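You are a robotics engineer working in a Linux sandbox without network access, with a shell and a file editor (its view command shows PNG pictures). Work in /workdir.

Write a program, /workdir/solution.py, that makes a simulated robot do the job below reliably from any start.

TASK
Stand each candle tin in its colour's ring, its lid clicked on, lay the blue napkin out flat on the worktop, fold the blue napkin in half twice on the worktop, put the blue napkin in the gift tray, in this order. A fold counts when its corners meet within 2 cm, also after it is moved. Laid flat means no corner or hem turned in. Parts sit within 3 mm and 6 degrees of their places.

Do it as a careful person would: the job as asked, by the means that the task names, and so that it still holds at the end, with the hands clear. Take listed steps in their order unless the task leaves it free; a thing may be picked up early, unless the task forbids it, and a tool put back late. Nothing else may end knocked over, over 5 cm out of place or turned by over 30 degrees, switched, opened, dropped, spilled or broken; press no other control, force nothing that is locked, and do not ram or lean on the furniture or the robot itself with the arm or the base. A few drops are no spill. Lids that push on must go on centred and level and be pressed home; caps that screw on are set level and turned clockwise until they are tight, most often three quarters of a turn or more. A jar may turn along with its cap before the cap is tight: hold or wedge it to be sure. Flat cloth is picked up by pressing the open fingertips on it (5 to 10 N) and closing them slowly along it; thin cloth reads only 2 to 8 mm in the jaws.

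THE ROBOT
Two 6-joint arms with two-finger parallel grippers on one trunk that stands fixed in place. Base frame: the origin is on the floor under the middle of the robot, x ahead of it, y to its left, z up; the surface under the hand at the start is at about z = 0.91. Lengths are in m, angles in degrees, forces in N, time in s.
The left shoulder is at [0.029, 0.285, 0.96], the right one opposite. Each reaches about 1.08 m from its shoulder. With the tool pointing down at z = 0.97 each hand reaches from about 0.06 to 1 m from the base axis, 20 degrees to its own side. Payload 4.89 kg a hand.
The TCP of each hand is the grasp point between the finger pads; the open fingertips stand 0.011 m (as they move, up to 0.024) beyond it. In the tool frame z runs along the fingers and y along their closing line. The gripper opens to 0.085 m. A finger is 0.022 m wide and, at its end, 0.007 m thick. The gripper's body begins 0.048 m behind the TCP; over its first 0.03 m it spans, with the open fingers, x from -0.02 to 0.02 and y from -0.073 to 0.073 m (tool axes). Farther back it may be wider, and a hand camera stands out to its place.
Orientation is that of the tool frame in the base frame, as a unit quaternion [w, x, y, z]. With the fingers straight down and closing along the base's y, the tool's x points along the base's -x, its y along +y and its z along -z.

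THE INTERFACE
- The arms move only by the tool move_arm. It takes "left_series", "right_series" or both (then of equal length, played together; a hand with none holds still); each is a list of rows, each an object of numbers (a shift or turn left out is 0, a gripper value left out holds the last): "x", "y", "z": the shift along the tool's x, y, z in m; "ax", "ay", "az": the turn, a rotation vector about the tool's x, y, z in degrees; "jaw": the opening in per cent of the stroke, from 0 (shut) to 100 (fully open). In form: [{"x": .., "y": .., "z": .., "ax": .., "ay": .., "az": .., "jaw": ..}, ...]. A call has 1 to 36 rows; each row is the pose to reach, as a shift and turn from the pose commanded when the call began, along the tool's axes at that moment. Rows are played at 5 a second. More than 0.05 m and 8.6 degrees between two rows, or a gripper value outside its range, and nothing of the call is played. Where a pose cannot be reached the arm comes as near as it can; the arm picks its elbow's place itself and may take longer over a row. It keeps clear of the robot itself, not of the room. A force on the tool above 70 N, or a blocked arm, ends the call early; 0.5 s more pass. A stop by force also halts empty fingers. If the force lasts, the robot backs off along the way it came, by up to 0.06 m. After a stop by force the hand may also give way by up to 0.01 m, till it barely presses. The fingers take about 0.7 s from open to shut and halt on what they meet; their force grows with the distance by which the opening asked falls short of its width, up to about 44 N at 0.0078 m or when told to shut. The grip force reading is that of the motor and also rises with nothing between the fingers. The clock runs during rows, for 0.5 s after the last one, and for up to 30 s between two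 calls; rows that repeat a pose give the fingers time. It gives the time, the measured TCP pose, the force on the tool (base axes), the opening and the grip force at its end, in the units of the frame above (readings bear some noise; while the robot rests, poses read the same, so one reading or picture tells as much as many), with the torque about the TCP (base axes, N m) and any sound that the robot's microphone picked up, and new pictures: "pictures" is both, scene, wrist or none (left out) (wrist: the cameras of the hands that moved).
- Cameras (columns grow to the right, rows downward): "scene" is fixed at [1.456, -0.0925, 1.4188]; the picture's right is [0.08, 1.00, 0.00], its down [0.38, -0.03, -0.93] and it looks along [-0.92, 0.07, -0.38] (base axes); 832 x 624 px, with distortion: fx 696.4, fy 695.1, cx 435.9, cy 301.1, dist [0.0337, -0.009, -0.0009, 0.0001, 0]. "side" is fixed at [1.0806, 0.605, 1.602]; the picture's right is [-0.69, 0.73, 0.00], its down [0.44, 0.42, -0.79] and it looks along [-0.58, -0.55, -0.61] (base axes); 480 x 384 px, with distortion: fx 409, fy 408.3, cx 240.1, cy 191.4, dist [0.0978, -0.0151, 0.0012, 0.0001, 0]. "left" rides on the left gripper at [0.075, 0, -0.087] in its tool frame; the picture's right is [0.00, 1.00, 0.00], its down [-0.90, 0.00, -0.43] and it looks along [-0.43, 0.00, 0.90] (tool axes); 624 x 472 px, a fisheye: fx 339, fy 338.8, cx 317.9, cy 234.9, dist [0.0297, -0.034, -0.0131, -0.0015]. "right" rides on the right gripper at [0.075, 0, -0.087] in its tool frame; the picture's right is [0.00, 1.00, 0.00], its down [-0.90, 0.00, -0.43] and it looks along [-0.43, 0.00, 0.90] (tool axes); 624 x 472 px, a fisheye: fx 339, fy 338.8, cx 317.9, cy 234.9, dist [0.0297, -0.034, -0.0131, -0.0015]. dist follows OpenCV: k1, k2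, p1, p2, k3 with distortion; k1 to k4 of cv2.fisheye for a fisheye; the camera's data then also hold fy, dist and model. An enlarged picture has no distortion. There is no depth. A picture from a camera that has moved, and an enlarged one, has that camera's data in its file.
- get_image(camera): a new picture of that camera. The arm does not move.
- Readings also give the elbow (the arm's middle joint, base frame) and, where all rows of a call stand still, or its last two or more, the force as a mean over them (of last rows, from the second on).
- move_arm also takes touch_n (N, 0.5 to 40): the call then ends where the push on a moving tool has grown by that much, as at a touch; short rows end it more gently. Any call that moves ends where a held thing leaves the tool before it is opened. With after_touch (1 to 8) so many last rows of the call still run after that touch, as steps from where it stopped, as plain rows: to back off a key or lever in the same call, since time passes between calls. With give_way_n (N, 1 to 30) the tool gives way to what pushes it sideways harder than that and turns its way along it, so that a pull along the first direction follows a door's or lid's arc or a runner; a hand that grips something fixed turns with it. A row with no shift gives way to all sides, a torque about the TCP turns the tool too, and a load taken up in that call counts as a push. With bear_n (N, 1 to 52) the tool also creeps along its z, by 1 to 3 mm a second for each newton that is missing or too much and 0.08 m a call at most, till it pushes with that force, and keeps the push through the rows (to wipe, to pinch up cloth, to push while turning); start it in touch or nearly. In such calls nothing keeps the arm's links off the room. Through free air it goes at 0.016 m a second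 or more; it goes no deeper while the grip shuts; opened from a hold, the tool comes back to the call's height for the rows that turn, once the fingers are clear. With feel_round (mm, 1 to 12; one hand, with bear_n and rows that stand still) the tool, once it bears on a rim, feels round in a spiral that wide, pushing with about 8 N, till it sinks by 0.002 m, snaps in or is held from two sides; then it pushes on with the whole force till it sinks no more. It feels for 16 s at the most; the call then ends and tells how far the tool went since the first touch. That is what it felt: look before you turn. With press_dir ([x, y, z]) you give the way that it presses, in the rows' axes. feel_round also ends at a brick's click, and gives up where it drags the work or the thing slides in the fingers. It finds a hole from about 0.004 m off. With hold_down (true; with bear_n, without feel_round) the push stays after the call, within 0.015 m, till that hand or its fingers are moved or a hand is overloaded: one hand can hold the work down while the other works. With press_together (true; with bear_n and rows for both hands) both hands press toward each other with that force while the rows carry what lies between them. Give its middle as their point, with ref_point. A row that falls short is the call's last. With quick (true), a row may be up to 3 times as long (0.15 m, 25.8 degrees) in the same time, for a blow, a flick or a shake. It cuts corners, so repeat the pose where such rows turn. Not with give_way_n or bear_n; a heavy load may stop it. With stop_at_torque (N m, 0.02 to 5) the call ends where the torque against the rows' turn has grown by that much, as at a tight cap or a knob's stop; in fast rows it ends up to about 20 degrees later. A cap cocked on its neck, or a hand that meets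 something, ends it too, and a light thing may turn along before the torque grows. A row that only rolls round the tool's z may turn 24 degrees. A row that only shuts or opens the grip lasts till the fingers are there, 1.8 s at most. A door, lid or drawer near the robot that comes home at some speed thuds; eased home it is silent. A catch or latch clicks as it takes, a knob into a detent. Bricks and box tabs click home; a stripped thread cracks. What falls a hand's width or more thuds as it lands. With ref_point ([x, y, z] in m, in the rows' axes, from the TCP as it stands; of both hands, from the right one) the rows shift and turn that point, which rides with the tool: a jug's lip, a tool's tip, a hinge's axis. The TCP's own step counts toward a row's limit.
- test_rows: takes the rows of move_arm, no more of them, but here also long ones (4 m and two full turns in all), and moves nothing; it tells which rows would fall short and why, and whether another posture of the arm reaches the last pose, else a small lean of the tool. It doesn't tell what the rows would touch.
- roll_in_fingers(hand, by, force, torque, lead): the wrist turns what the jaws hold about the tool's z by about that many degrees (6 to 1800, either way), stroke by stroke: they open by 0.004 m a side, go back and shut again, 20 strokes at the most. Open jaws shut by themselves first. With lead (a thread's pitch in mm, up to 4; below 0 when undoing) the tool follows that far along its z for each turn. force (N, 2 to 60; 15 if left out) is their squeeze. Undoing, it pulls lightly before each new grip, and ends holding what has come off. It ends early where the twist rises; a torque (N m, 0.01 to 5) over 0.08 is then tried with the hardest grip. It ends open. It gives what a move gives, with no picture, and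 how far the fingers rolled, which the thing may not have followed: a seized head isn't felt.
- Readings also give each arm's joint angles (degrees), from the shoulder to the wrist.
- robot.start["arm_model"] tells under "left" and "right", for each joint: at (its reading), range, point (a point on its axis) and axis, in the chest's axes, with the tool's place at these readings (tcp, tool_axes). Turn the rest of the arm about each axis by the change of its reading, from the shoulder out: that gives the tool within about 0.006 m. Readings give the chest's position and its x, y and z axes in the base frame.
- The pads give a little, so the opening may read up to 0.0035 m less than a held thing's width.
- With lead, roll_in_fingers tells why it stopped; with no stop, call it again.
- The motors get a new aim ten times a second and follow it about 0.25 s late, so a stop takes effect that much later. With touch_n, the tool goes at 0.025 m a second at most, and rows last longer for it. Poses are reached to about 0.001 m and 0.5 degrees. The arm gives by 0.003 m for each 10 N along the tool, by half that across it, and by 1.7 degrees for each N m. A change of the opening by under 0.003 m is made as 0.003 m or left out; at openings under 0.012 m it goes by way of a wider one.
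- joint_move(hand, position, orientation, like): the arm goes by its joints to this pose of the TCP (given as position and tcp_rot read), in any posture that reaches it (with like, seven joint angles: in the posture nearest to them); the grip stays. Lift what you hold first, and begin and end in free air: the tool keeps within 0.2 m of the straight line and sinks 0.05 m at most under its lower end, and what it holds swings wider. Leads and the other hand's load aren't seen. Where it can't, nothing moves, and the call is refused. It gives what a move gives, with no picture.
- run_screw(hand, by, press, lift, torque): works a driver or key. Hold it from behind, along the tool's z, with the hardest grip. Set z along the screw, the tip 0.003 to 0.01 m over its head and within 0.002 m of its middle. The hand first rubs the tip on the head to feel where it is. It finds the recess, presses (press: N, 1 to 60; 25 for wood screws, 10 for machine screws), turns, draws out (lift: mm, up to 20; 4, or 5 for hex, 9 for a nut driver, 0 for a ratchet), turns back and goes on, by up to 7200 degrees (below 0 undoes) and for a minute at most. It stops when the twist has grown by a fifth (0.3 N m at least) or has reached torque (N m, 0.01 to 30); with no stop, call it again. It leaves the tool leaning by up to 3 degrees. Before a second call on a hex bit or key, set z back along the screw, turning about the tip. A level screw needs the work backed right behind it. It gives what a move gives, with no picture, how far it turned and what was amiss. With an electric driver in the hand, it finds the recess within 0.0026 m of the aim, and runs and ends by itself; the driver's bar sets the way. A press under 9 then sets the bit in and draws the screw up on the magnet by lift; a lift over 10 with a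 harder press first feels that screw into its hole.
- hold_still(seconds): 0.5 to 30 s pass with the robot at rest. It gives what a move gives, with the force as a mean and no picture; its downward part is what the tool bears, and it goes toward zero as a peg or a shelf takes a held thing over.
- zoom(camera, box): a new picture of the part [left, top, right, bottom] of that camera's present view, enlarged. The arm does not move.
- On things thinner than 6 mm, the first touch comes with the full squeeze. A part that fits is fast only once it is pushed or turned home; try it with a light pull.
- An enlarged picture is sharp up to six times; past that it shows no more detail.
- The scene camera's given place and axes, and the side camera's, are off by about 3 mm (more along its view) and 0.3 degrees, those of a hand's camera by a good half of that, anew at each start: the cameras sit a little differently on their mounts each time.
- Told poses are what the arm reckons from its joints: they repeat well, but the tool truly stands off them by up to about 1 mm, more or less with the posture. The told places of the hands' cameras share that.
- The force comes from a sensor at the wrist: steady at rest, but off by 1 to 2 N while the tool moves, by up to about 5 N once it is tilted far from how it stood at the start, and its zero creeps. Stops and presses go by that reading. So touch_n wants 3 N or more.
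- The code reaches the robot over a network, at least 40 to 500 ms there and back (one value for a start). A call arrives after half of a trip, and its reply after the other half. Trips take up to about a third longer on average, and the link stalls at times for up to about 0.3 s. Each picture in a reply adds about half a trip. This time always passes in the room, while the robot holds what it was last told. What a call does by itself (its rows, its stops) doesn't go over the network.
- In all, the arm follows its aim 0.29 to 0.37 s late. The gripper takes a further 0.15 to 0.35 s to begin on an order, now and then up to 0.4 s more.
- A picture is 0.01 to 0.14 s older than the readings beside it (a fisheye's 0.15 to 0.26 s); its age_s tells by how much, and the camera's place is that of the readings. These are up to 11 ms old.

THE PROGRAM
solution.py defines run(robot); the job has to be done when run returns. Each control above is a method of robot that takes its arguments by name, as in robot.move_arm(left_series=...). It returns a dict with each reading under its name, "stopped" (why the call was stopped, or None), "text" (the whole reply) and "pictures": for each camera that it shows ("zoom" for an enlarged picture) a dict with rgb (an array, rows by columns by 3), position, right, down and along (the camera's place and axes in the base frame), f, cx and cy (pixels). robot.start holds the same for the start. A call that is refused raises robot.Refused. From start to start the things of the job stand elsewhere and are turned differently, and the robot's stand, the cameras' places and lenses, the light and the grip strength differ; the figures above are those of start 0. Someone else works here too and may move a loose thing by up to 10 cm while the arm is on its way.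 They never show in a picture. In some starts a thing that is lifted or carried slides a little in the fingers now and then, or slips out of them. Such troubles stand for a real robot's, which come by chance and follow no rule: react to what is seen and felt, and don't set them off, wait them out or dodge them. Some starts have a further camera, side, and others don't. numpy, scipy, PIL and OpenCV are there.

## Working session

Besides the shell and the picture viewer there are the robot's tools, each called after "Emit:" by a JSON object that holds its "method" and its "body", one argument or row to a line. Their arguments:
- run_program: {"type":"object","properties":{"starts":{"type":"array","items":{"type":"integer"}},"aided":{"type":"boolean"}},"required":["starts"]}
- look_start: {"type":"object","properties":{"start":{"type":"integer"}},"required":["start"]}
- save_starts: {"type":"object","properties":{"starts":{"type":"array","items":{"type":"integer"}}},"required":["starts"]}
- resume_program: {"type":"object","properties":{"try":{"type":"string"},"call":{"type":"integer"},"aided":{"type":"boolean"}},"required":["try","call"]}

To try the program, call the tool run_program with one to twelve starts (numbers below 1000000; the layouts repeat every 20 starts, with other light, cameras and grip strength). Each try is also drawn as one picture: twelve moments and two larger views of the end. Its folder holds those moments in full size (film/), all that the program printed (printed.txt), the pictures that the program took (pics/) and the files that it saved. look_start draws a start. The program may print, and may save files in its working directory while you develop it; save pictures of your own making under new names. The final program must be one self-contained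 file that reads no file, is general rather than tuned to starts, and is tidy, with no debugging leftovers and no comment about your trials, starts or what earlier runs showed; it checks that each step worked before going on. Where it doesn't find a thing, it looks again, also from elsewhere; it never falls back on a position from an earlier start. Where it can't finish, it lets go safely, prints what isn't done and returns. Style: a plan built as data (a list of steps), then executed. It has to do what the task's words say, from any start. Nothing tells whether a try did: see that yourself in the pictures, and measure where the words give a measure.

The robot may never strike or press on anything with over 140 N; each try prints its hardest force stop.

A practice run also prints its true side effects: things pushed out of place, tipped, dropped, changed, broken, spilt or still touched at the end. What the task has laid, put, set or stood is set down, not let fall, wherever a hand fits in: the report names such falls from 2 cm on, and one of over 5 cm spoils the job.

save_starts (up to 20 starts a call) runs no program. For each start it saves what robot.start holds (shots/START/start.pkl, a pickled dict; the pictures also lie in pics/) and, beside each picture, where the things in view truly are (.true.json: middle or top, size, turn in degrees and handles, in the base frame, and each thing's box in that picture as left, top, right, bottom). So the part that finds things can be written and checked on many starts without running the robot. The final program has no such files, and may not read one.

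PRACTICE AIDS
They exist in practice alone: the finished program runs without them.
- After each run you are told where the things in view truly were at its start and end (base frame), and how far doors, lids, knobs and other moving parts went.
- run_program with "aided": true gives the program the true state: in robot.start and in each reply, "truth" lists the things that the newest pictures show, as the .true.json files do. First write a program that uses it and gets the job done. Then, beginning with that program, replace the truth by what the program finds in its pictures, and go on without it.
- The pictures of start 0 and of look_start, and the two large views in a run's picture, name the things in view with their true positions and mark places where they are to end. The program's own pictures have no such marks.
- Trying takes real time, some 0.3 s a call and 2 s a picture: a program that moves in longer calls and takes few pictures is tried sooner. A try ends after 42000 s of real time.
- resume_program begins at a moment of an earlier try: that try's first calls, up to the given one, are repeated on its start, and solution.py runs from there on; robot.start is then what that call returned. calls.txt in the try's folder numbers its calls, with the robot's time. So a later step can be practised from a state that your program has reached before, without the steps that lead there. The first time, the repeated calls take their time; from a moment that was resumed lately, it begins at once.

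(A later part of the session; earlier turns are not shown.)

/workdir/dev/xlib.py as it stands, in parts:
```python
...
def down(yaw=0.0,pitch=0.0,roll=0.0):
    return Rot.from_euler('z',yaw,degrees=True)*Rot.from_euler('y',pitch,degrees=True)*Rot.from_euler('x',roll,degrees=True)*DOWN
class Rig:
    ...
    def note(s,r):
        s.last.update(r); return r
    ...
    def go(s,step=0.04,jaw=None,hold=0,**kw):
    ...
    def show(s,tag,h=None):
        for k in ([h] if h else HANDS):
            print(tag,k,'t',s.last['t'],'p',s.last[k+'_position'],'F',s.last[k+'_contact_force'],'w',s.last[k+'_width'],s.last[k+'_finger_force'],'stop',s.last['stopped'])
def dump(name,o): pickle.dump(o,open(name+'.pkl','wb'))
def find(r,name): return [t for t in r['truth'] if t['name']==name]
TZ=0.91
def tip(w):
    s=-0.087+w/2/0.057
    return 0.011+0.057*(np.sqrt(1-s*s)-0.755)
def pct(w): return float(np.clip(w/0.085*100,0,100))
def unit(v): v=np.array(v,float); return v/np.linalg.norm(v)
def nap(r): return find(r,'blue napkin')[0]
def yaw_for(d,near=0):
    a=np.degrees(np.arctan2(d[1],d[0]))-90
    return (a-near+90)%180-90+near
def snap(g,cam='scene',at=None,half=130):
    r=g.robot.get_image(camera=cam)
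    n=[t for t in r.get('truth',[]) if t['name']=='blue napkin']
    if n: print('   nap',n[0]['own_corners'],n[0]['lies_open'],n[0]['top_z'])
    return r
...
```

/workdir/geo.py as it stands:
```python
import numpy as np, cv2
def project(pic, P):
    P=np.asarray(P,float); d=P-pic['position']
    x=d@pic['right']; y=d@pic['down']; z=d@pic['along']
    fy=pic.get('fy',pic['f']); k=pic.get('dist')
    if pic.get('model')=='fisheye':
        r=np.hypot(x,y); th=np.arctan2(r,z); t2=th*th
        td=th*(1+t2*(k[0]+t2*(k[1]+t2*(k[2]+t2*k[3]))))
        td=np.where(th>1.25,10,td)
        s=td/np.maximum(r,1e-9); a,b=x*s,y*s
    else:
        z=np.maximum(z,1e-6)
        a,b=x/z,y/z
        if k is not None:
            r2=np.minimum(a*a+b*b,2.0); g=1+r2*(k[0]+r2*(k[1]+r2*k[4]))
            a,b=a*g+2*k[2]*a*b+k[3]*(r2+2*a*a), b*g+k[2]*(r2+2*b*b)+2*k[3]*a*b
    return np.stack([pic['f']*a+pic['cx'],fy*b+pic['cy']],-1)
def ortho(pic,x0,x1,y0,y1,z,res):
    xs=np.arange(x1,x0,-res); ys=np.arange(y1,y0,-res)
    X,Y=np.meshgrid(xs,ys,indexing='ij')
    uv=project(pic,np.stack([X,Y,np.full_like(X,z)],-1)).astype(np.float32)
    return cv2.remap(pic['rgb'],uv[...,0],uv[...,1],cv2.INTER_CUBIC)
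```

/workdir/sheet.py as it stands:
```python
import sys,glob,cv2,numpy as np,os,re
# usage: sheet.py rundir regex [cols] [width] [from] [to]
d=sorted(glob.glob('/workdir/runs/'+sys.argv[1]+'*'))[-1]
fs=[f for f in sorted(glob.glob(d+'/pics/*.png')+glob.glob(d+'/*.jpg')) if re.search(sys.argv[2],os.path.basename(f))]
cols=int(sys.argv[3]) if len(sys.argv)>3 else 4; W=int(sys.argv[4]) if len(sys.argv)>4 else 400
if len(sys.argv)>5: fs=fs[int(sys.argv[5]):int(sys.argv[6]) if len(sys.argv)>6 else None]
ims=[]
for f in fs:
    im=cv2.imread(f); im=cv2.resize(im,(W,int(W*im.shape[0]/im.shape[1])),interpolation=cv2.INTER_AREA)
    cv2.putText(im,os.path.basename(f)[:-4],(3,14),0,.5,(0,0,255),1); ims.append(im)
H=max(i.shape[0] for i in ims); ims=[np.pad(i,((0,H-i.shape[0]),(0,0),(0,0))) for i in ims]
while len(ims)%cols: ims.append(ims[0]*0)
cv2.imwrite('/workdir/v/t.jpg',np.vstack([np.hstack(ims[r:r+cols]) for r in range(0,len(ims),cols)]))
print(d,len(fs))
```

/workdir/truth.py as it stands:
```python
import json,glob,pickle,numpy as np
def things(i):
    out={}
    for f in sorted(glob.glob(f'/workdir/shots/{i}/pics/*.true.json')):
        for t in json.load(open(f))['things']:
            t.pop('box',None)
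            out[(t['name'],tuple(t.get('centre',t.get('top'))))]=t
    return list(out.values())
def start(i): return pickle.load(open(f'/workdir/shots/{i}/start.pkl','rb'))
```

View /workdir/v/t.jpg

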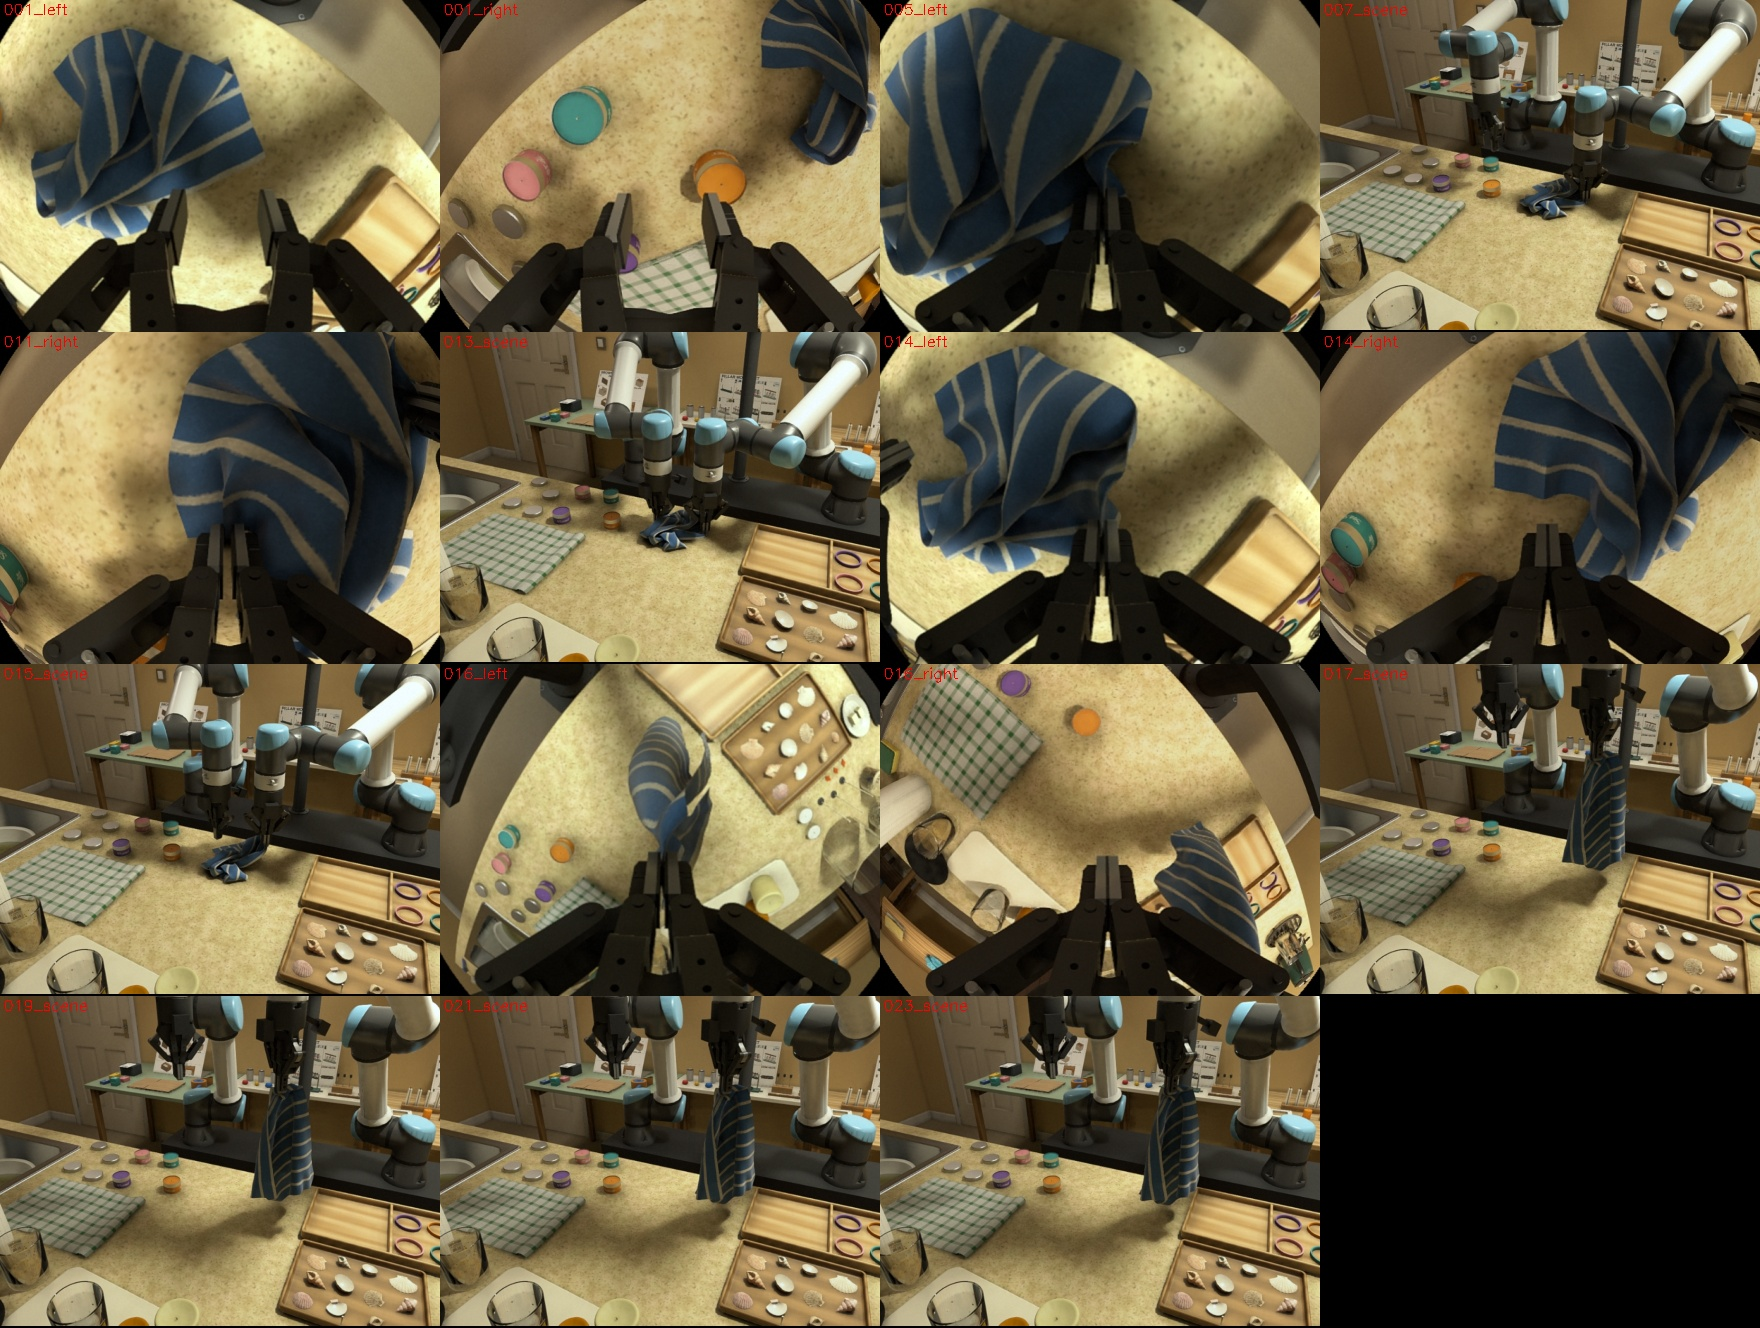

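```bash
cd /workdir; cat runs/003_start2/printed.txt | cut -c1-260 | head -32; cat runs/003_start2/calls.txt; ls -l --time-style=full-iso runs/003_start2 | head
```

```text
[[ 0.59  -0.031]
 [ 0.615 -0.126]
 [ 0.52  -0.135]
 [ 0.504  0.062]]
28.886581766910695 -30.650667957052825
touch left t 5.2 p [0.5209, 0.0315, 0.9338] F [-0.1, -0.2, 1.2] w 0.0403 0.1 stop stopped in row 4 (left hand): the force on the tool changed by as much as was asked; the commanded pose now lies on the row's line, as far along as the tool got
pinched left t 10.7 p [0.5212, 0.0312, 0.9353] F [-0.9, 0.4, 9.0] w 0.0019 34.8 stop None
t: 10.7
left_position: [0.5212, 0.0312, 0.9353]
left_tcp_rot: [-0.001, -0.25, 0.968, -0.001]
left_contact_force: [-0.9, 0.4, 9.0]
left_mean force: [-0.14, 0.1, 7.04]
left_moment: [0.07, 0.09, 0.0]
left_width: 0.0019
left_finger_force: 34.8
left_joint angles: [27.2, 19.5, 0.0, 98.4, 117.9, 89.9, 56.1
0.0]
right_mean force: [-0.18, -0.47, 0.06]
right_moment: [0.08, -0.06, 0.01]
right_width: 0.0399
right_finger_force: 0.1
right_joint angles: [3.7, 0.9, 0.0, 102.8, 103.7, 89.8, 34.5]
right_elbow: [0.0661, -0.4131, 1.3849]
left joints allow a turn about the tool's z of: [230.0, -120.0]
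chest position: [-0.0003, -0.0001, 0.9599]
chest axes: [[1.0, 0.0, 0.0002], [0.0, 1.0, 0.0], [-0.0002, 0.0, 1.0]]
   nap [[0.591, -0.027, 0.911], [0.611, -0.125, 0.911], [0.519, -0.135, 0.911], [0.515, 0.044, 0.91]] 0.29 0.97
touch right t 15.7 p [0.5381, -0.105, 0.9339] F [0.0, -0.3, 2.0] w 0.0399 0.7 stop stopped in row 4 (right hand): the force on the tool changed by as much as was asked; the commanded pose now lies on the row's line, as far along as the tool got
pinched right t 25.0 p [0.5383, -0.1044, 0.9352] F [1.3, 0.5, 8.4] w 0.0046 4.9 stop None
   nap [[0.591, -0.027, 0.911], [0.611, -0.125, 0.911], [0.527, -0.124, 0.912], [0.513, 0.044, 0.911]] 0.29 0.964
real 228.35171604156494
up left t 26.9 p [0.5211, 0.0312, 0.9994] F [0.3, -0.5, -0.5] w 0.0019 34.5 stop stopped in row 4 (right hand): the held thing left the tool; the commanded pose is now the measured one
1 2.1 s move_arm
2 3.5 s move_arm
3 5.2 s move_arm
4 10.7 s move_arm
5 10.9 s get_image
6 12.7 s move_arm
7 14.0 s move_arm
8 15.7 s move_arm
9 25.0 s move_arm
10 25.2 s get_image
11 26.9 s move_arm
12 27.2 s get_image
13 30.3 s move_arm
14 30.6 s get_image
15 32.4 s move_arm
16 32.5 s get_image
17 34.5 s move_arm
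18 34.7 s get_image
19 36.7 s move_arm
20 36.9 s get_image
total 1596
-rw-r--r-- 1 agent agent     375 1970-01-01 00:00:00.000000000 +0000 calls.txt
drwxr-xr-x 2 agent agent    4096 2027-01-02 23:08:07.093750651 +0000 film
-rw-r--r-- 1 agent agent 1608848 1970-01-01 00:00:00.000000000 +0000 film.png
drwxr-xr-x 2 agent agent    4096 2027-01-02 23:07:37.786341077 +0000 pics
-rw-r--r-- 1 agent agent    3413 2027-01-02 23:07:37.813751966 +0000 printed.txt
-rw-r--r-- 1 agent agent    4825 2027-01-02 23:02:02.762634621 +0000 solution.py
```

```bash
cd /workdir; python3 -c "
import cv2,numpy as np
d='runs/003_start2/pics/'
ims=[cv2.imread(d+n+'.png')[150:390,190:450] for n in ('005_left','011_right','014_left','014_right')]
im=np.hstack(ims); im=(255*(im/255.)**0.55).astype(np.uint8)
cv2.imwrite('v/t.jpg',cv2.resize(im,None,fx=1.7,fy=1.7,interpolation=cv2.INTER_CUBIC))"
```

```text
(no output)
```

View /workdir/v/t.jpg

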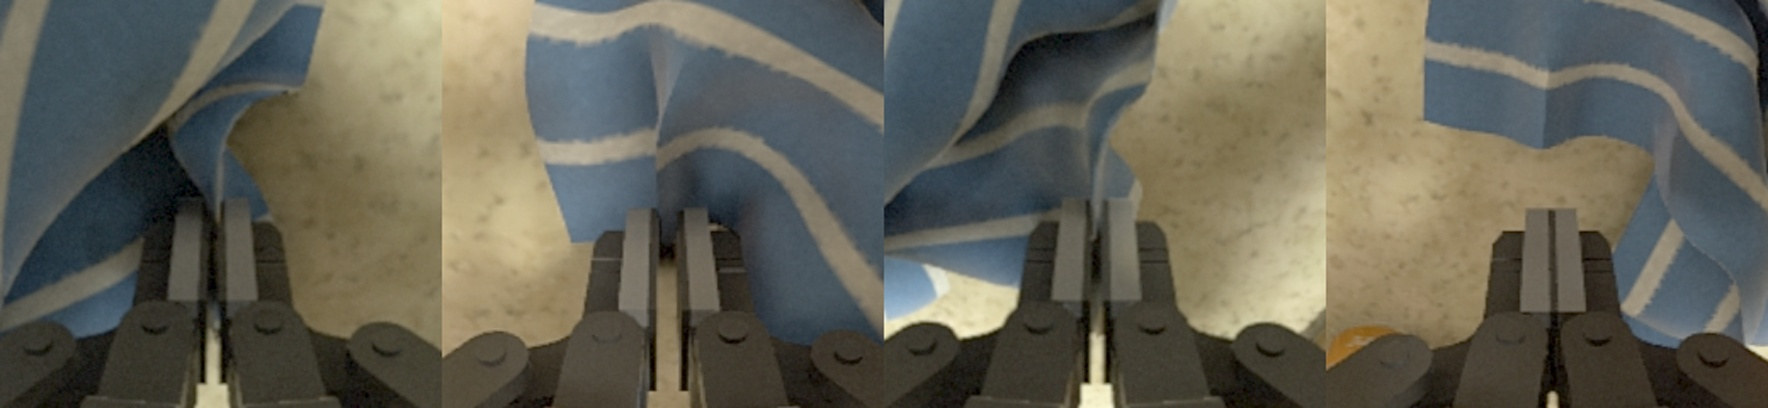

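```bash
cd /workdir
cat geo.py | grep -v '^import' >> dev/xlib.py
cat >> dev/xlib.py <<'E'
def blue_mask(im):
    f=cv2.GaussianBlur(im.astype(np.float32),(0,0),1.0); r,g,b=f[...,0],f[...,1],f[...,2]
    m=((b-r)/(b+r+10)>0.06)&(b>0.95*g)&(g>r)
    m=cv2.morphologyEx(m.astype(np.uint8),cv2.MORPH_OPEN,np.ones((3,3),np.uint8))
    m=cv2.morphologyEx(m,cv2.MORPH_CLOSE,cv2.getStructuringElement(cv2.MORPH_ELLIPSE,(15,15)))
    return m
def outline(pic,c,half=0.22,name=None,marks=()):
    x1,y1=c[0]+half,c[1]+half
    im=ortho(pic,c[0]-half,x1,c[1]-half,y1,TZ+0.002,0.001)
    cs,_=cv2.findContours(blue_mask(im),cv2.RETR_EXTERNAL,cv2.CHAIN_APPROX_NONE)
    k=max(cs,key=cv2.contourArea)[:,0,:]
    P=np.stack([x1-k[:,1]*0.001,y1-k[:,0]*0.001],1)
    if np.sum(P[:,0]*np.roll(P[:,1],-1)-P[:,1]*np.roll(P[:,0],-1))<0: P=P[::-1]
    if name:
        v=np.ascontiguousarray(im[:,:,::-1])
        for m in marks: cv2.circle(v,(int((y1-m[1])*1000),int((x1-m[0])*1000)),2,(0,0,255),-1)
        cv2.imwrite(name+'.jpg',v)
    return P
def corner_at(P,q,hem_ccw):
    i0=np.argmin(np.linalg.norm(P-q,axis=1)); n=len(P); best=None
    for i in range(i0-12,i0+13):
        a=unit(P[(i+22)%n]-P[i%n]); b=unit(P[(i-22)%n]-P[i%n])
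        if best is None or a@b>best[0]: best=(a@b,P[i%n],a,b)
    _,p,a,b=best; bis=unit(a+b)
    rot=lambda v,t:np.array([v[0]*np.cos(t)-v[1]*np.sin(t),v[0]*np.sin(t)+v[1]*np.cos(t)])
    a,b=rot(bis,-np.pi/4),rot(bis,np.pi/4)
    return (p,a,b) if hem_ccw else (p,b,a)
def overhead(g,c,name,z=1.24,h='left',n=[0]):
    o='right' if h=='left' else 'left'; s=1 if h=='left' else -1
    r=g.go(**{h:([min(c[0]-0.01,0.68),c[1],z],down()),o:([0.55,c[1]-s*0.38,1.15],down())},jaw=100.,pictures='wrist')
    N=nap(r); n[0]+=1; print(name,N['own_corners'],N['lies_open'],N['top_z'],'t',r['t'])
    dump('top%02d_%s'%(n[0],name),r)
    return outline(r['pictures'][h],c,name='top%02d_%s'%(n[0],name),marks=N['own_corners']),N
def pinch2(g,pts,w=0.04,F=7,n=4):
    g.go(**{h:([*p,TZ+tip(w)+0.06],R) for h,(p,R) in pts.items()},jaw=pct(w))
    g.go(**{h:([*p,TZ+tip(w)+0.002],R) for h,(p,R) in pts.items()},step=0.02)
    rows=[dict(jaw=pct(w))]*3+[dict(jaw=pct(w*(1-k/n))) for k in range(1,n+1)]+[dict(jaw=0.0)]*2
    r=g.note(g.robot.move_arm(**{h+'_series':rows for h in pts},bear_n=F,pictures='wrist'))
    for h in pts: g.show('pinched',h)
    return r
E
cat > dev/e3.py <<'E'
def run(robot):
    g=Rig(robot); t0=time.time(); print('clock',t0)
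    c=np.array(nap(robot.start)['centre'])[:2]
    T=np.array([t for t in find(robot.start,'gift tray') if 'top' in t][0]['top'][:2])+[0,0.076]
    r=g.go(left=([0.56,0.30,1.27],down()),right=([0.56,-0.35,1.27],down()),pictures='wrist'); dump('survey',r)
    P,N=overhead(g,c,'start',z=1.15); C=np.array(N['own_corners'])[:,:2]
    w=0.036; A,B=0.008+w/2,0.014
    pl,hl,sl=corner_at(P,C[3],True); pr,hr,sr=corner_at(P,C[2],False)
    ql,qr=pl+hl*A+sl*B,pr+hr*A+sr*B; yl,yr=yaw_for(hl),yaw_for(hr); print('yaws',yl,yr,ql,qr)
    pinch2(g,dict(left=(ql,down(yl)),right=(qr,down(yr))),w=w)
    print('real',time.time()-t0)
    g.go(left=([*ql,1.0],None),right=([*qr,1.0],None),step=0.025); g.show('up')
    y0=T[1]-0.39; xn=T[0]-0.125+0.05; hw=0.095
    def both(x,z,hw,p=0): return dict(left=([x,y0+hw,z],down(0,p)),right=([x,y0-hw,z],down(0,p)))
    g.go(**both(xn+.05,1.23,hw),step=0.035); g.show('high'); snap(g)
    hw=0.103
    g.go(**both(xn+.05,1.23,hw),step=0.004,hold=2); g.show('wide'); snap(g)
    xf=xn+0.25
    a=[both(xf,1.21,hw,-25),both(xf-0.02,1.15,hw,-20),both(xn+0.06,0.97,hw,0),both(xn,0.94,hw,0)]
    g.go(**a[0],step=0.03,hold=2); g.show('far'); snap(g)
    g.go(left=[k['left'] for k in a[1:]],right=[k['right'] for k in a[1:]],step=0.025); g.show('laid'); snap(g)
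    rows=[dict(jaw=0.)]*3+[dict(jaw=pct(w/2)),dict(jaw=pct(w))]
    g.note(robot.move_arm(left_series=rows,right_series=rows,bear_n=4,pictures='wrist')); g.show('open')
    g.go(**both(xn,1.02,hw)); 
    overhead(g,[xn+.12,y0],'flat')
    print('real',time.time()-t0,'clock',time.time())
E
cat dev/xlib.py dev/e3.py > solution.py
```

```text
(no output)
```

Emit:
{"method": "run_program", "body": {
  "starts": [2,9,11,13],
  "aided": true
}}

```text
start 2: the program ran to its end; ended at 44 s after 17 calls; force stops 0; side effects: none; picture: runs/004_start2/film.png
truly, at the start (base frame, m): candle tin middle [0.471, -0.304, 0.927], turned -1.0 degrees; candle tin middle [0.487, -0.403, 0.927], turned -79.0 degrees; candle tin middle [0.596, -0.226, 0.927], turned 100.0 degrees; candle tin middle [0.63, -0.377, 0.927], turned 138.0 degrees; tin lid middle [0.523, -0.505, 0.916], turned -105.0 degrees; tin lid middle [0.462, -0.605, 0.916], turned -31.0 degrees; tin lid middle [0.63, -0.483, 0.916], turned 169.0 degrees; tin lid middle [0.615, -0.579, 0.916], turned -132.0 degrees; blue napkin middle [0.568, -0.054, 0.927], its own corners [[0.59, -0.031, 0.911], [0.615, -0.126, 0.911], [0.52, -0.135, 0.911], [0.504, 0.062, 0.911]], 30% lying open; worktop top [0.8, 0.02, 0.91], turned -90.0 degrees; gift tray top [0.555, 0.264, 0.914], turned -90.0 degrees; gift tray middle [0.555, 0.34, 0.922], turned -90.0 degrees; tea towel middle [0.79, -0.425, 0.913], its own corners [[0.676, -0.592, 0.911], [0.681, -0.59, 0.913], [0.68, -0.583, 0.914], [0.68, -0.579, 0.916]], 27% lying open; whelk shell middle [0.71, 0.272, 0.923], turned 64.0 degrees; scallop shell middle [0.726, 0.216, 0.919], turned -134.0 degrees; cockle shell middle [0.71, 0.322, 0.921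], turned -74.0 degrees
truly, at the end (base frame, m): candle tin middle [0.471, -0.304, 0.927], turned -1.0 degrees; candle tin middle [0.487, -0.403, 0.927], turned -79.0 degrees; candle tin middle [0.596, -0.226, 0.927], turned 100.0 degrees; candle tin middle [0.63, -0.377, 0.927], turned 138.0 degrees; tin lid middle [0.523, -0.505, 0.916], turned -105.0 degrees; tin lid middle [0.462, -0.605, 0.916], turned -31.0 degrees; tin lid middle [0.63, -0.483, 0.916], turned 169.0 degrees; tin lid middle [0.615, -0.579, 0.916], turned -132.0 degrees; blue napkin middle [0.594, -0.049, 0.914], its own corners [[0.71, 0.033, 0.911], [0.725, -0.194, 0.925], [0.46, -0.187, 0.911], [0.457, 0.09, 0.911]], 88% lying open; worktop top [0.8, 0.02, 0.91], turned -90.0 degrees; gift tray top [0.555, 0.264, 0.914], turned -90.0 degrees; tea towel middle [0.79, -0.425, 0.913], its own corners [[0.676, -0.592, 0.911], [0.681, -0.59, 0.913], [0.68, -0.583, 0.914], [0.68, -0.579, 0.916]], 27% lying open; scallop shell middle [0.726, 0.216, 0.919], turned -134.0 degrees
truly, parts that move: top linen drawer unit drawer slides from 0 (shut) to 475 (open) mm: -0 at the start, -0 to -0 on the way, -0 at the end
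clock 1798932465.2945325
start [[0.59, -0.031, 0.911], [0.615, -0.126, 0.911], [0.52, -0.135, 0.911], [0.504, 0.062, 0.911]] 0.3 0.973 t 5.6
yaws -32.43305192484894 63.95503492792241 [0.4998721  0.02454712] [ 0.50478738 -0.10900572]
pinched left t 23.7 p [0.501, 0.024, 0.9358] F [-0.2, 0.6, 6.8] w 0.0019 12.9 stop None
pinched right t 23.7 p [0.505, -0.1092, 0.9354] F [-0.9, -0.1, 6.9] w 0.0019 27.9 stop None
real 121.92195773124695
up left t 25.2 p [0.4991, 0.0247, 0.996] F [0.2, 0.2, -0.7] w 0.0019 12.7 stop None
up right t 25.2 p [0.5053, -0.1093, 0.9967] F [-0.2, 0.0, -0.6] w 0.0019 28.2 stop None
high left t 27.9 p [0.5309, 0.0444, 1.2303] F [0.3, -0.2, -0.2] w 0.0019 12.9 stop None
high right t 27.9 p [0.5291, -0.145, 1.2299] F [0.2, 0.1, 0.1] w 0.0019 28.2 stop None
   nap [[0.524, 0.055, 0.973], [0.57, -0.195, 0.996], [0.505, -0.153, 1.193], [0.513, 0.055, 1.188]] 0.17 1.22
wide left t 29.8 p [0.5297, 0.0527, 1.2299] F [0.2, -1.3, -0.4] w 0.0023 13.1 stop None
wide right t 29.8 p [0.5302, -0.1529, 1.2295] F [-0.2, 1.0, 0.4] w 0.0019 28.0 stop None
   nap [[0.54, 0.068, 0.969], [0.561, -0.197, 0.993], [0.507, -0.16, 1.192], [0.512, 0.064, 1.187]] 0.17 1.22
far left t 32.6 p [0.7302, 0.0531, 1.2106] F [-0.7, -0.7, 0.2] w 0.0023 13.9 stop None
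far right t 32.6 p [0.73, -0.1533, 1.2097] F [0.3, 1.0, -1.8] w 0.0019 28.2 stop None
   nap [[0.725, 0.062, 0.963], [0.771, -0.195, 0.986], [0.724, -0.161, 1.166], [0.733, 0.065, 1.165]] 0.15 1.209
laid left t 36.7 p [0.4792, 0.0527, 0.9402] F [0.8, -0.8, 0.1] w 0.0023 14.1 stop None
laid right t 36.7 p [0.4804, -0.1535, 0.9397] F [0.4, 0.8, 0.4] w 0.0019 28.2 stop None
   nap [[0.711, 0.033, 0.911], [0.725, -0.194, 0.925], [0.457, -0.168, 0.911], [0.458, 0.067, 0.911]] 0.84 0.939
open left t 39.3 p [0.4794, 0.0533, 0.9344] F [0.0, -0.6, 2.0] w 0.0365 0.6 stop None
open right t 39.3 p [0.4802, -0.1529, 0.9344] F [0.1, 0.0, 1.8] w 0.0361 0.0 stop None
flat [[0.71, 0.033, 0.911], [0.725, -0.194, 0.925], [0.46, -0.187, 0.911], [0.457, 0.09, 0.911]] 0.88 0.94 t 43.9
real 256.62346148490906 clock 1798932721.9179976

start 9: the program ran to its end; ended at 36 s after 17 calls; force stops 0; side effects: none; picture: runs/004_start9/film.png
truly, at the start (base frame, m): candle tin middle [0.682, -0.409, 0.927], turned 85.0 degrees; candle tin middle [0.539, -0.246, 0.927], turned 98.0 degrees; candle tin middle [0.638, -0.218, 0.927], turned -27.0 degrees; candle tin middle [0.647, -0.332, 0.927], turned 77.0 degrees; tin lid middle [0.511, -0.439, 0.916], turned -95.0 degrees; tin lid middle [0.531, -0.543, 0.916], turned -24.0 degrees; tin lid middle [0.522, -0.337, 0.916], turned 34.0 degrees; tin lid middle [0.67, -0.499, 0.916], turned -166.0 degrees; blue napkin middle [0.621, -0.003, 0.927], its own corners [[0.664, 0.033, 0.911], [0.684, -0.045, 0.911], [0.535, -0.08, 0.911], [0.592, 0.128, 0.911]], 32% lying open; worktop top [0.85, 0.07, 0.91], turned -90.0 degrees; gift tray top [0.605, 0.314, 0.914], turned -90.0 degrees; gift tray middle [0.605,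 0.39, 0.922], turned -90.0 degrees; whelk shell middle [0.76, 0.322, 0.923], turned 64.0 degrees; scallop shell middle [0.776, 0.266, 0.919], turned -134.0 degrees; cockle shell middle [0.76, 0.372, 0.921], turned -74.0 degrees; whelk shell middle [0.835, 0.275, 0.926], turned 69.0 degrees
truly, at the end (base frame, m): candle tin middle [0.682, -0.409, 0.927], turned 85.0 degrees; candle tin middle [0.539, -0.246, 0.927], turned 98.0 degrees; candle tin middle [0.638, -0.218, 0.927], turned -27.0 degrees; candle tin middle [0.647, -0.332, 0.927], turned 77.0 degrees; tin lid middle [0.511, -0.439, 0.916], turned -95.0 degrees; tin lid middle [0.531, -0.543, 0.916], turned -24.0 degrees; tin lid middle [0.522, -0.337, 0.916], turned 34.0 degrees; tin lid middle [0.67, -0.499, 0.916], turned -166.0 degrees; blue napkin middle [0.649, 0.019, 0.912], its own corners [[0.77, 0.166, 0.911], [0.79, -0.122, 0.911], [0.508, -0.094, 0.911], [0.521, 0.158, 0.913]], 92% lying open; worktop top [0.85, 0.07, 0.91], turned -90.0 degrees; gift tray top [0.605, 0.314, 0.914], turned -90.0 degrees; tea towel middle [0.84, -0.375, 0.913], its own corners [[0.726, -0.542, 0.911], [0.731, -0.54, 0.913], [0.73, -0.533, 0.914], [0.73, -0.529, 0.916]], 27% lying open; top linen drawer unit drawer middle [0.692, -0.305, 0.776], slid to -0.0 (shut 0.0, open 0.475); scallop shell middle [0.776, 0.266, 0.919], turned -134.0 degrees
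truly, parts that move: top linen drawer unit drawer slides from 0 (shut) to 475 (open) mm: -0 at the start, -0 to -0 on the way, -0 at the end
clock 1798932465.2553654
start [[0.664, 0.033, 0.911], [0.684, -0.045, 0.911], [0.535, -0.08, 0.911], [0.592, 0.128, 0.911]] 0.32 0.968 t 4.8
yaws -52.960703858737475 23.274078849488944 [0.57467929 0.08916346] [ 0.53758737 -0.05058392]
pinched left t 13.6 p [0.5755, 0.0891, 0.9359] F [-0.3, 0.3, 6.8] w 0.002 23.1 stop None
pinched right t 13.6 p [0.5382, -0.0506, 0.9351] F [-0.8, -0.1, 6.8] w 0.002 26.4 stop None
real 40.250454902648926
up left t 15.4 p [0.574, 0.0895, 0.9968] F [0.0, -0.1, 0.1] w 0.002 23.1 stop None
up right t 15.4 p [0.537, -0.0511, 0.9969] F [0.8, 0.3, -0.5] w 0.002 26.6 stop None
high left t 17.9 p [0.5787, 0.0946, 1.2304] F [0.2, -0.3, 0.0] w 0.002 23.1 stop None
high right t 17.9 p [0.5801, -0.096, 1.2294] F [0.6, 0.1, -0.7] w 0.002 26.9 stop None
   nap [[0.591, 0.131, 0.977], [0.616, -0.103, 0.961], [0.565, -0.102, 1.193], [0.562, 0.113, 1.179]] 0.17 1.219
wide left t 20.3 p [0.5804, 0.1, 1.2301] F [0.0, -9.5, 0.2] w 0.002 23.2 stop None
wide right t 20.3 p [0.5796, -0.0998, 1.2304] F [0.3, 10.7, -0.1] w 0.002 26.8 stop None
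   nap [[0.615, 0.135, 0.977], [0.618, -0.105, 0.961], [0.564, -0.105, 1.193], [0.563, 0.117, 1.179]] 0.18 1.219
far left t 23.5 p [0.7789, 0.1007, 1.2098] F [0.6, -14.7, 1.1] w 0.002 23.0 stop None
far right t 23.5 p [0.7789, -0.1, 1.2103] F [0.6, 16.3, -1.1] w 0.002 27.1 stop None
   nap [[0.84, 0.139, 0.972], [0.828, -0.099, 0.953], [0.781, -0.104, 1.17], [0.784, 0.119, 1.156]] 0.19 1.206
laid left t 28.1 p [0.5306, 0.1033, 0.9415] F [1.8, -26.0, 0.7] w 0.0024 24.1 stop None
laid right t 28.1 p [0.5312, -0.1016, 0.9412] F [-0.9, 25.6, 0.0] w 0.002 27.5 stop None
   nap [[0.765, 0.166, 0.911], [0.799, -0.119, 0.911], [0.521, -0.093, 0.91], [0.524, 0.135, 0.913]] 0.88 0.932
open left t 31.1 p [0.5312, 0.1111, 0.9356] F [0.5, -0.1, 0.6] w 0.0364 0.1 stop None
open right t 31.1 p [0.5323, -0.1097, 0.9354] F [0.5, 0.6, 0.1] w 0.0364 0.0 stop None
flat [[0.77, 0.166, 0.911], [0.79, -0.122, 0.911], [0.508, -0.094, 0.911], [0.521, 0.158, 0.913]] 0.92 0.928 t 35.6
real 187.01538228988647 clock 1798932652.2707522

start 11: the program ran to its end; ended at 40 s after 17 calls; force stops 0; side effects: none; picture: runs/004_start11/film.png
truly, at the start (base frame, m): candle tin middle [0.468, -0.319, 0.927], turned 105.0 degrees; candle tin middle [0.428, -0.458, 0.927], turned 81.0 degrees; candle tin middle [0.65, -0.268, 0.927], turned -97.0 degrees; candle tin middle [0.585, -0.436, 0.927], turned 41.0 degrees; tin lid middle [0.422, -0.549, 0.916], turned -92.0 degrees; tin lid middle [0.459, -0.627, 0.916], turned -83.0 degrees; tin lid middle [0.575, -0.546, 0.916], turned -88.0 degrees; tin lid middle [0.578, -0.624, 0.916], turned 165.0 degrees; blue napkin middle [0.518, -0.104, 0.927], its own corners [[0.544, -0.044, 0.911], [0.589, -0.129, 0.911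], [0.486, -0.196, 0.911], [0.417, 0.0, 0.911]], 35% lying open; worktop top [0.75, -0.03, 0.91], turned -90.0 degrees; gift tray top [0.505, 0.214, 0.914], turned -90.0 degrees; gift tray middle [0.505, 0.29, 0.922], turned -90.0 degrees; scallop shell middle [0.676, 0.166, 0.919], turned -134.0 degrees; whelk shell middle [0.66, 0.222, 0.923], turned 64.0 degrees; cockle shell middle [0.66, 0.272, 0.921], turned -74.0 degrees
truly, at the end (base frame, m): candle tin middle [0.468, -0.319, 0.927], turned 105.0 degrees; candle tin middle [0.428, -0.458, 0.927], turned 81.0 degrees; candle tin middle [0.65, -0.268, 0.927], turned -97.0 degrees; candle tin middle [0.585, -0.436, 0.927], turned 41.0 degrees; tin lid middle [0.422, -0.549, 0.916], turned -92.0 degrees; tin lid middle [0.459, -0.627, 0.916], turned -83.0 degrees; tin lid middle [0.575, -0.546, 0.916], turned -88.0 degrees; tin lid middle [0.578, -0.624, 0.916], turned 165.0 degrees; blue napkin middle [0.554, -0.089, 0.912], its own corners [[0.665, 0.062, 0.911], [0.704, -0.219, 0.913], [0.418, -0.231, 0.911], [0.426, 0.031, 0.911]], 91% lying open; worktop top [0.75, -0.03, 0.91], turned -90.0 degrees; gift tray top [0.505, 0.214, 0.914], turned -90.0 degrees; tea towel middle [0.74, -0.475, 0.913], its own corners [[0.626, -0.642, 0.911], [0.631, -0.64, 0.913], [0.63, -0.633, 0.914], [0.63, -0.629, 0.916]], 27% lying open; kitchen roll middle [0.945, -0.5, 1.025], turned -90.0 degrees; price sticker middle [0.927, -0.418, 0.962], turned -22.0 degrees; scallop shell middle [0.676, 0.166, 0.919], turned -134.0 degrees
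truly, parts that move: top linen drawer unit drawer slides from 0 (shut) to 475 (open) mm: -0 at the start, -0 to -0 on the way, -0 at the end
clock 1798932465.2953494
start [[0.544, -0.044, 0.911], [0.589, -0.129, 0.911], [0.486, -0.196, 0.911], [0.417, 0.0, 0.911]] 0.35 0.962 t 6.2
yaws -11.554556267026385 67.89457408007291 [ 0.42350846 -0.04227731] [ 0.46317955 -0.18524499]
pinched left t 15.6 p [0.4237, -0.0427, 0.9352] F [-0.5, 1.4, 5.6] w 0.002 36.0 stop None
pinched right t 15.6 p [0.4642, -0.1851, 0.9358] F [-0.8, -0.3, 7.8] w 0.002 30.3 stop None
real 47.14925527572632
up left t 17.7 p [0.4231, -0.0422, 0.9983] F [-0.1, 0.2, -0.4] w 0.002 35.5 stop None
up right t 17.7 p [0.4622, -0.1855, 0.9981] F [0.1, 0.3, 0.2] w 0.002 30.5 stop None
high left t 20.5 p [0.4799, -0.0052, 1.2298] F [0.5, 0.0, -0.1] w 0.002 35.2 stop None
high right t 20.5 p [0.4786, -0.1957, 1.2297] F [0.2, 0.0, -0.2] w 0.002 30.4 stop None
   nap [[0.483, 0.019, 0.97], [0.535, -0.211, 0.97], [0.468, -0.198, 1.19], [0.465, -0.001, 1.177]] 0.17 1.219
wide left t 23.2 p [0.4798, -0.0, 1.2303] F [0.8, -11.6, -0.2] w 0.002 36.0 stop None
wide right t 23.2 p [0.4798, -0.1998, 1.23] F [-0.7, 11.6, 0.0] w 0.002 30.9 stop None
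   nap [[0.487, 0.025, 0.97], [0.534, -0.214, 0.969], [0.469, -0.202, 1.19], [0.465, 0.003, 1.177]] 0.19 1.22
far left t 26.7 p [0.6788, -0.0005, 1.209] F [1.7, -17.7, -0.2] w 0.002 35.7 stop None
far right t 26.7 p [0.6788, -0.2018, 1.2103] F [-0.7, 18.5, -0.8] w 0.002 30.6 stop None
   nap [[0.709, 0.045, 0.962], [0.735, -0.21, 0.958], [0.686, -0.206, 1.17], [0.688, 0.003, 1.155]] 0.17 1.207
laid left t 31.5 p [0.4318, 0.0042, 0.9429] F [2.4, -32.1, 0.4] w 0.002 35.6 stop None
laid right t 31.5 p [0.4323, -0.2014, 0.9402] F [-1.6, 32.1, 1.4] w 0.002 31.4 stop None
   nap [[0.662, 0.059, 0.911], [0.703, -0.22, 0.913], [0.429, -0.201, 0.91], [0.432, 0.025, 0.911]] 0.88 0.932
open left t 34.7 p [0.431, 0.0135, 0.9374] F [-0.1, 0.4, 0.2] w 0.0364 0.2 stop None
open right t 34.7 p [0.4329, -0.2102, 0.9357] F [0.3, -0.1, 0.6] w 0.036 0.0 stop None
flat [[0.665, 0.062, 0.911], [0.704, -0.219, 0.913], [0.418, -0.231, 0.911], [0.426, 0.031, 0.911]] 0.91 0.926 t 39.6
real 208.20878076553345 clock 1798932673.5041327

start 13: the program ran to its end; ended at 40 s after 17 calls; force stops 0; side effects: none; picture: runs/004_start13/film.png
truly, at the start (base frame, m): candle tin middle [0.532, -0.224, 0.927], turned -34.0 degrees; candle tin middle [0.53, -0.393, 0.927], turned -121.0 degrees; candle tin middle [0.678, -0.313, 0.927], turned -17.0 degrees; candle tin middle [0.616, -0.408, 0.927], turned 96.0 degrees; tin lid middle [0.532, -0.476, 0.916], turned -83.0 degrees; tin lid middle [0.545, -0.552, 0.916], turned -89.0 degrees; tin lid middle [0.66, -0.495, 0.916], turned -85.0 degrees; tin lid middle [0.661, -0.585, 0.916], turned -75.0 degrees; blue napkin middle [0.601, -0.052, 0.928], its own corners [[0.647, -0.01, 0.911], [0.673, -0.11, 0.911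], [0.554, -0.129, 0.911], [0.525, 0.077, 0.911]], 32% lying open; worktop top [0.85, 0.02, 0.91], turned -90.0 degrees; gift tray top [0.605, 0.264, 0.914], turned -90.0 degrees; gift tray middle [0.605, 0.34, 0.922], turned -90.0 degrees; scallop shell middle [0.776, 0.216, 0.919], turned -134.0 degrees; whelk shell middle [0.761, 0.272, 0.923], turned 64.0 degrees
truly, at the end (base frame, m): candle tin middle [0.532, -0.224, 0.927], turned -34.0 degrees; candle tin middle [0.53, -0.393, 0.927], turned -121.0 degrees; candle tin middle [0.678, -0.313, 0.927], turned -17.0 degrees; candle tin middle [0.616, -0.408, 0.927], turned 96.0 degrees; tin lid middle [0.532, -0.476, 0.916], turned -83.0 degrees; tin lid middle [0.545, -0.552, 0.916], turned -89.0 degrees; tin lid middle [0.66, -0.495, 0.916], turned -85.0 degrees; tin lid middle [0.661, -0.585, 0.916], turned -75.0 degrees; blue napkin middle [0.68, -0.158, 0.925], its own corners [[0.84, -0.211, 0.913], [0.748, -0.218, 0.912], [0.501, -0.17, 0.911], [0.73, -0.124, 0.927]], 39% lying open; worktop top [0.85, 0.02, 0.91], turned -90.0 degrees; gift tray top [0.605, 0.264, 0.914], turned -90.0 degrees; tea towel middle [0.84, -0.425, 0.913], its own corners [[0.726, -0.592, 0.911], [0.731, -0.59, 0.913], [0.73, -0.584, 0.914], [0.73, -0.579, 0.916]], 27% lying open; top linen drawer unit drawer middle [0.692, -0.355, 0.776], slid to -0.0 (shut 0.0, open 0.475); scallop shell middle [0.776, 0.216, 0.919], turned -134.0 degrees
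truly, parts that move: top linen drawer unit drawer slides from 0 (shut) to 475 (open) mm: -0 at the start, -0 to -0 on the way, -0 at the end
clock 1798932465.866391
start [[0.647, -0.01, 0.911], [0.673, -0.11, 0.911], [0.554, -0.129, 0.911], [0.525, 0.077, 0.911]] 0.32 0.969 t 5.1
yaws -31.15026359597249 75.9859584571739 [0.519532   0.03950687] [ 0.54016409 -0.10612054]
pinched left t 19.9 p [0.5197, 0.0389, 0.9356] F [0.2, -0.8, 7.4] w 0.0072 9.9 stop None
pinched right t 19.9 p [0.5403, -0.1048, 0.9358] F [-1.1, -0.1, 6.9] w 0.0019 38.2 stop None
real 93.0209128856659
up left t 22.0 p [0.5197, 0.0402, 0.9975] F [-0.1, -0.2, 0.1] w 0.0019 42.0 stop None
up right t 22.0 p [0.5391, -0.1059, 0.9966] F [0.0, 0.0, -0.1] w 0.0019 38.8 stop None
high left t 24.8 p [0.5789, 0.038, 1.2311] F [1.4, -21.5, 0.3] w 0.0019 41.8 stop None
high right t 24.8 p [0.5778, -0.1391, 1.2314] F [-2.3, 20.8, -0.4] w 0.0029 40.8 stop None
   nap [[0.605, 0.053, 0.976], [0.599, -0.195, 0.998], [0.551, -0.144, 1.194], [0.588, 0.049, 1.178]] 0.16 1.225
wide left t 26.9 p [0.5805, 0.0459, 1.2314] F [3.2, -43.9, 1.3] w 0.006 42.2 stop None
wide right t 26.9 p [0.5793, -0.145, 1.2308] F [-4.2, 44.2, -0.2] w 0.0043 41.6 stop None
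   nap [[0.615, 0.062, 0.98], [0.623, -0.197, 0.998], [0.553, -0.153, 1.194], [0.588, 0.06, 1.179]] 0.17 1.225
far left t 29.1 p [0.7582, 0.067, 1.2108] F [-1.6, -0.5, 0.4] w 0.0 34.1 stop stopped in row 7 (left hand): the held thing left the tool; the commanded pose is now the measured one
far right t 29.1 p [0.7603, -0.1713, 1.2139] F [0.3, 0.2, -0.8] w 0.0019 38.3 stop stopped in row 7 (left hand): the held thing left the tool; the commanded pose is now the measured one
   nap [[0.881, -0.215, 0.911], [0.738, -0.226, 0.995], [0.748, -0.186, 1.168], [0.802, -0.121, 0.997]] 0.15 1.214
laid left t 33.3 p [0.5297, 0.0532, 0.9401] F [-0.1, -0.5, 0.3] w 0.0 33.6 stop None
laid right t 33.3 p [0.5302, -0.1538, 0.9418] F [0.8, -0.3, 3.8] w 0.0019 38.1 stop None
   nap [[0.84, -0.211, 0.913], [0.748, -0.218, 0.912], [0.508, -0.171, 0.911], [0.729, -0.123, 0.928]] 0.38 0.964
open left t 35.9 p [0.5298, 0.0534, 0.9327] F [-1.1, 1.4, 3.1] w 0.036 0.0 stop None
open right t 35.9 p [0.5297, -0.1539, 0.9377] F [0.0, -0.1, 0.1] w 0.036 0.1 stop None
flat [[0.84, -0.211, 0.913], [0.748, -0.218, 0.912], [0.501, -0.17, 0.911], [0.73, -0.124, 0.927]] 0.39 0.964 t 40.0
real 232.37092661857605 clock 1798932698.23732
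```

```bash
cd /workdir; ls runs
```

```text
002_start0
003_start2
004_start11
004_start13
004_start2
004_start9
```

```bash
cd /workdir; python3 -c "
import cv2,numpy as np,glob
rows=[]
for s in (2,9,11,13):
    d=f'runs/004_start{s}/'
    f=lambda p:cv2.resize(cv2.imread(sorted(glob.glob(d+p))[-1]),(440,440) if 'jpg' in p else (560,440))
    fs=sorted(glob.glob(d+'pics/*_left.png'))
    rows.append(np.hstack([f('top01*.jpg'),f('top02*.jpg'),cv2.resize(cv2.imread(fs[3]),(480,363))[:,:][np.r_[0:363,[362]*77]],cv2.resize(cv2.imread(fs[4]),(480,363))[np.r_[0:363,[362]*77]]]))
cv2.imwrite('v/t.jpg',np.vstack(rows[:3]))"
```

```text
(no output)
```

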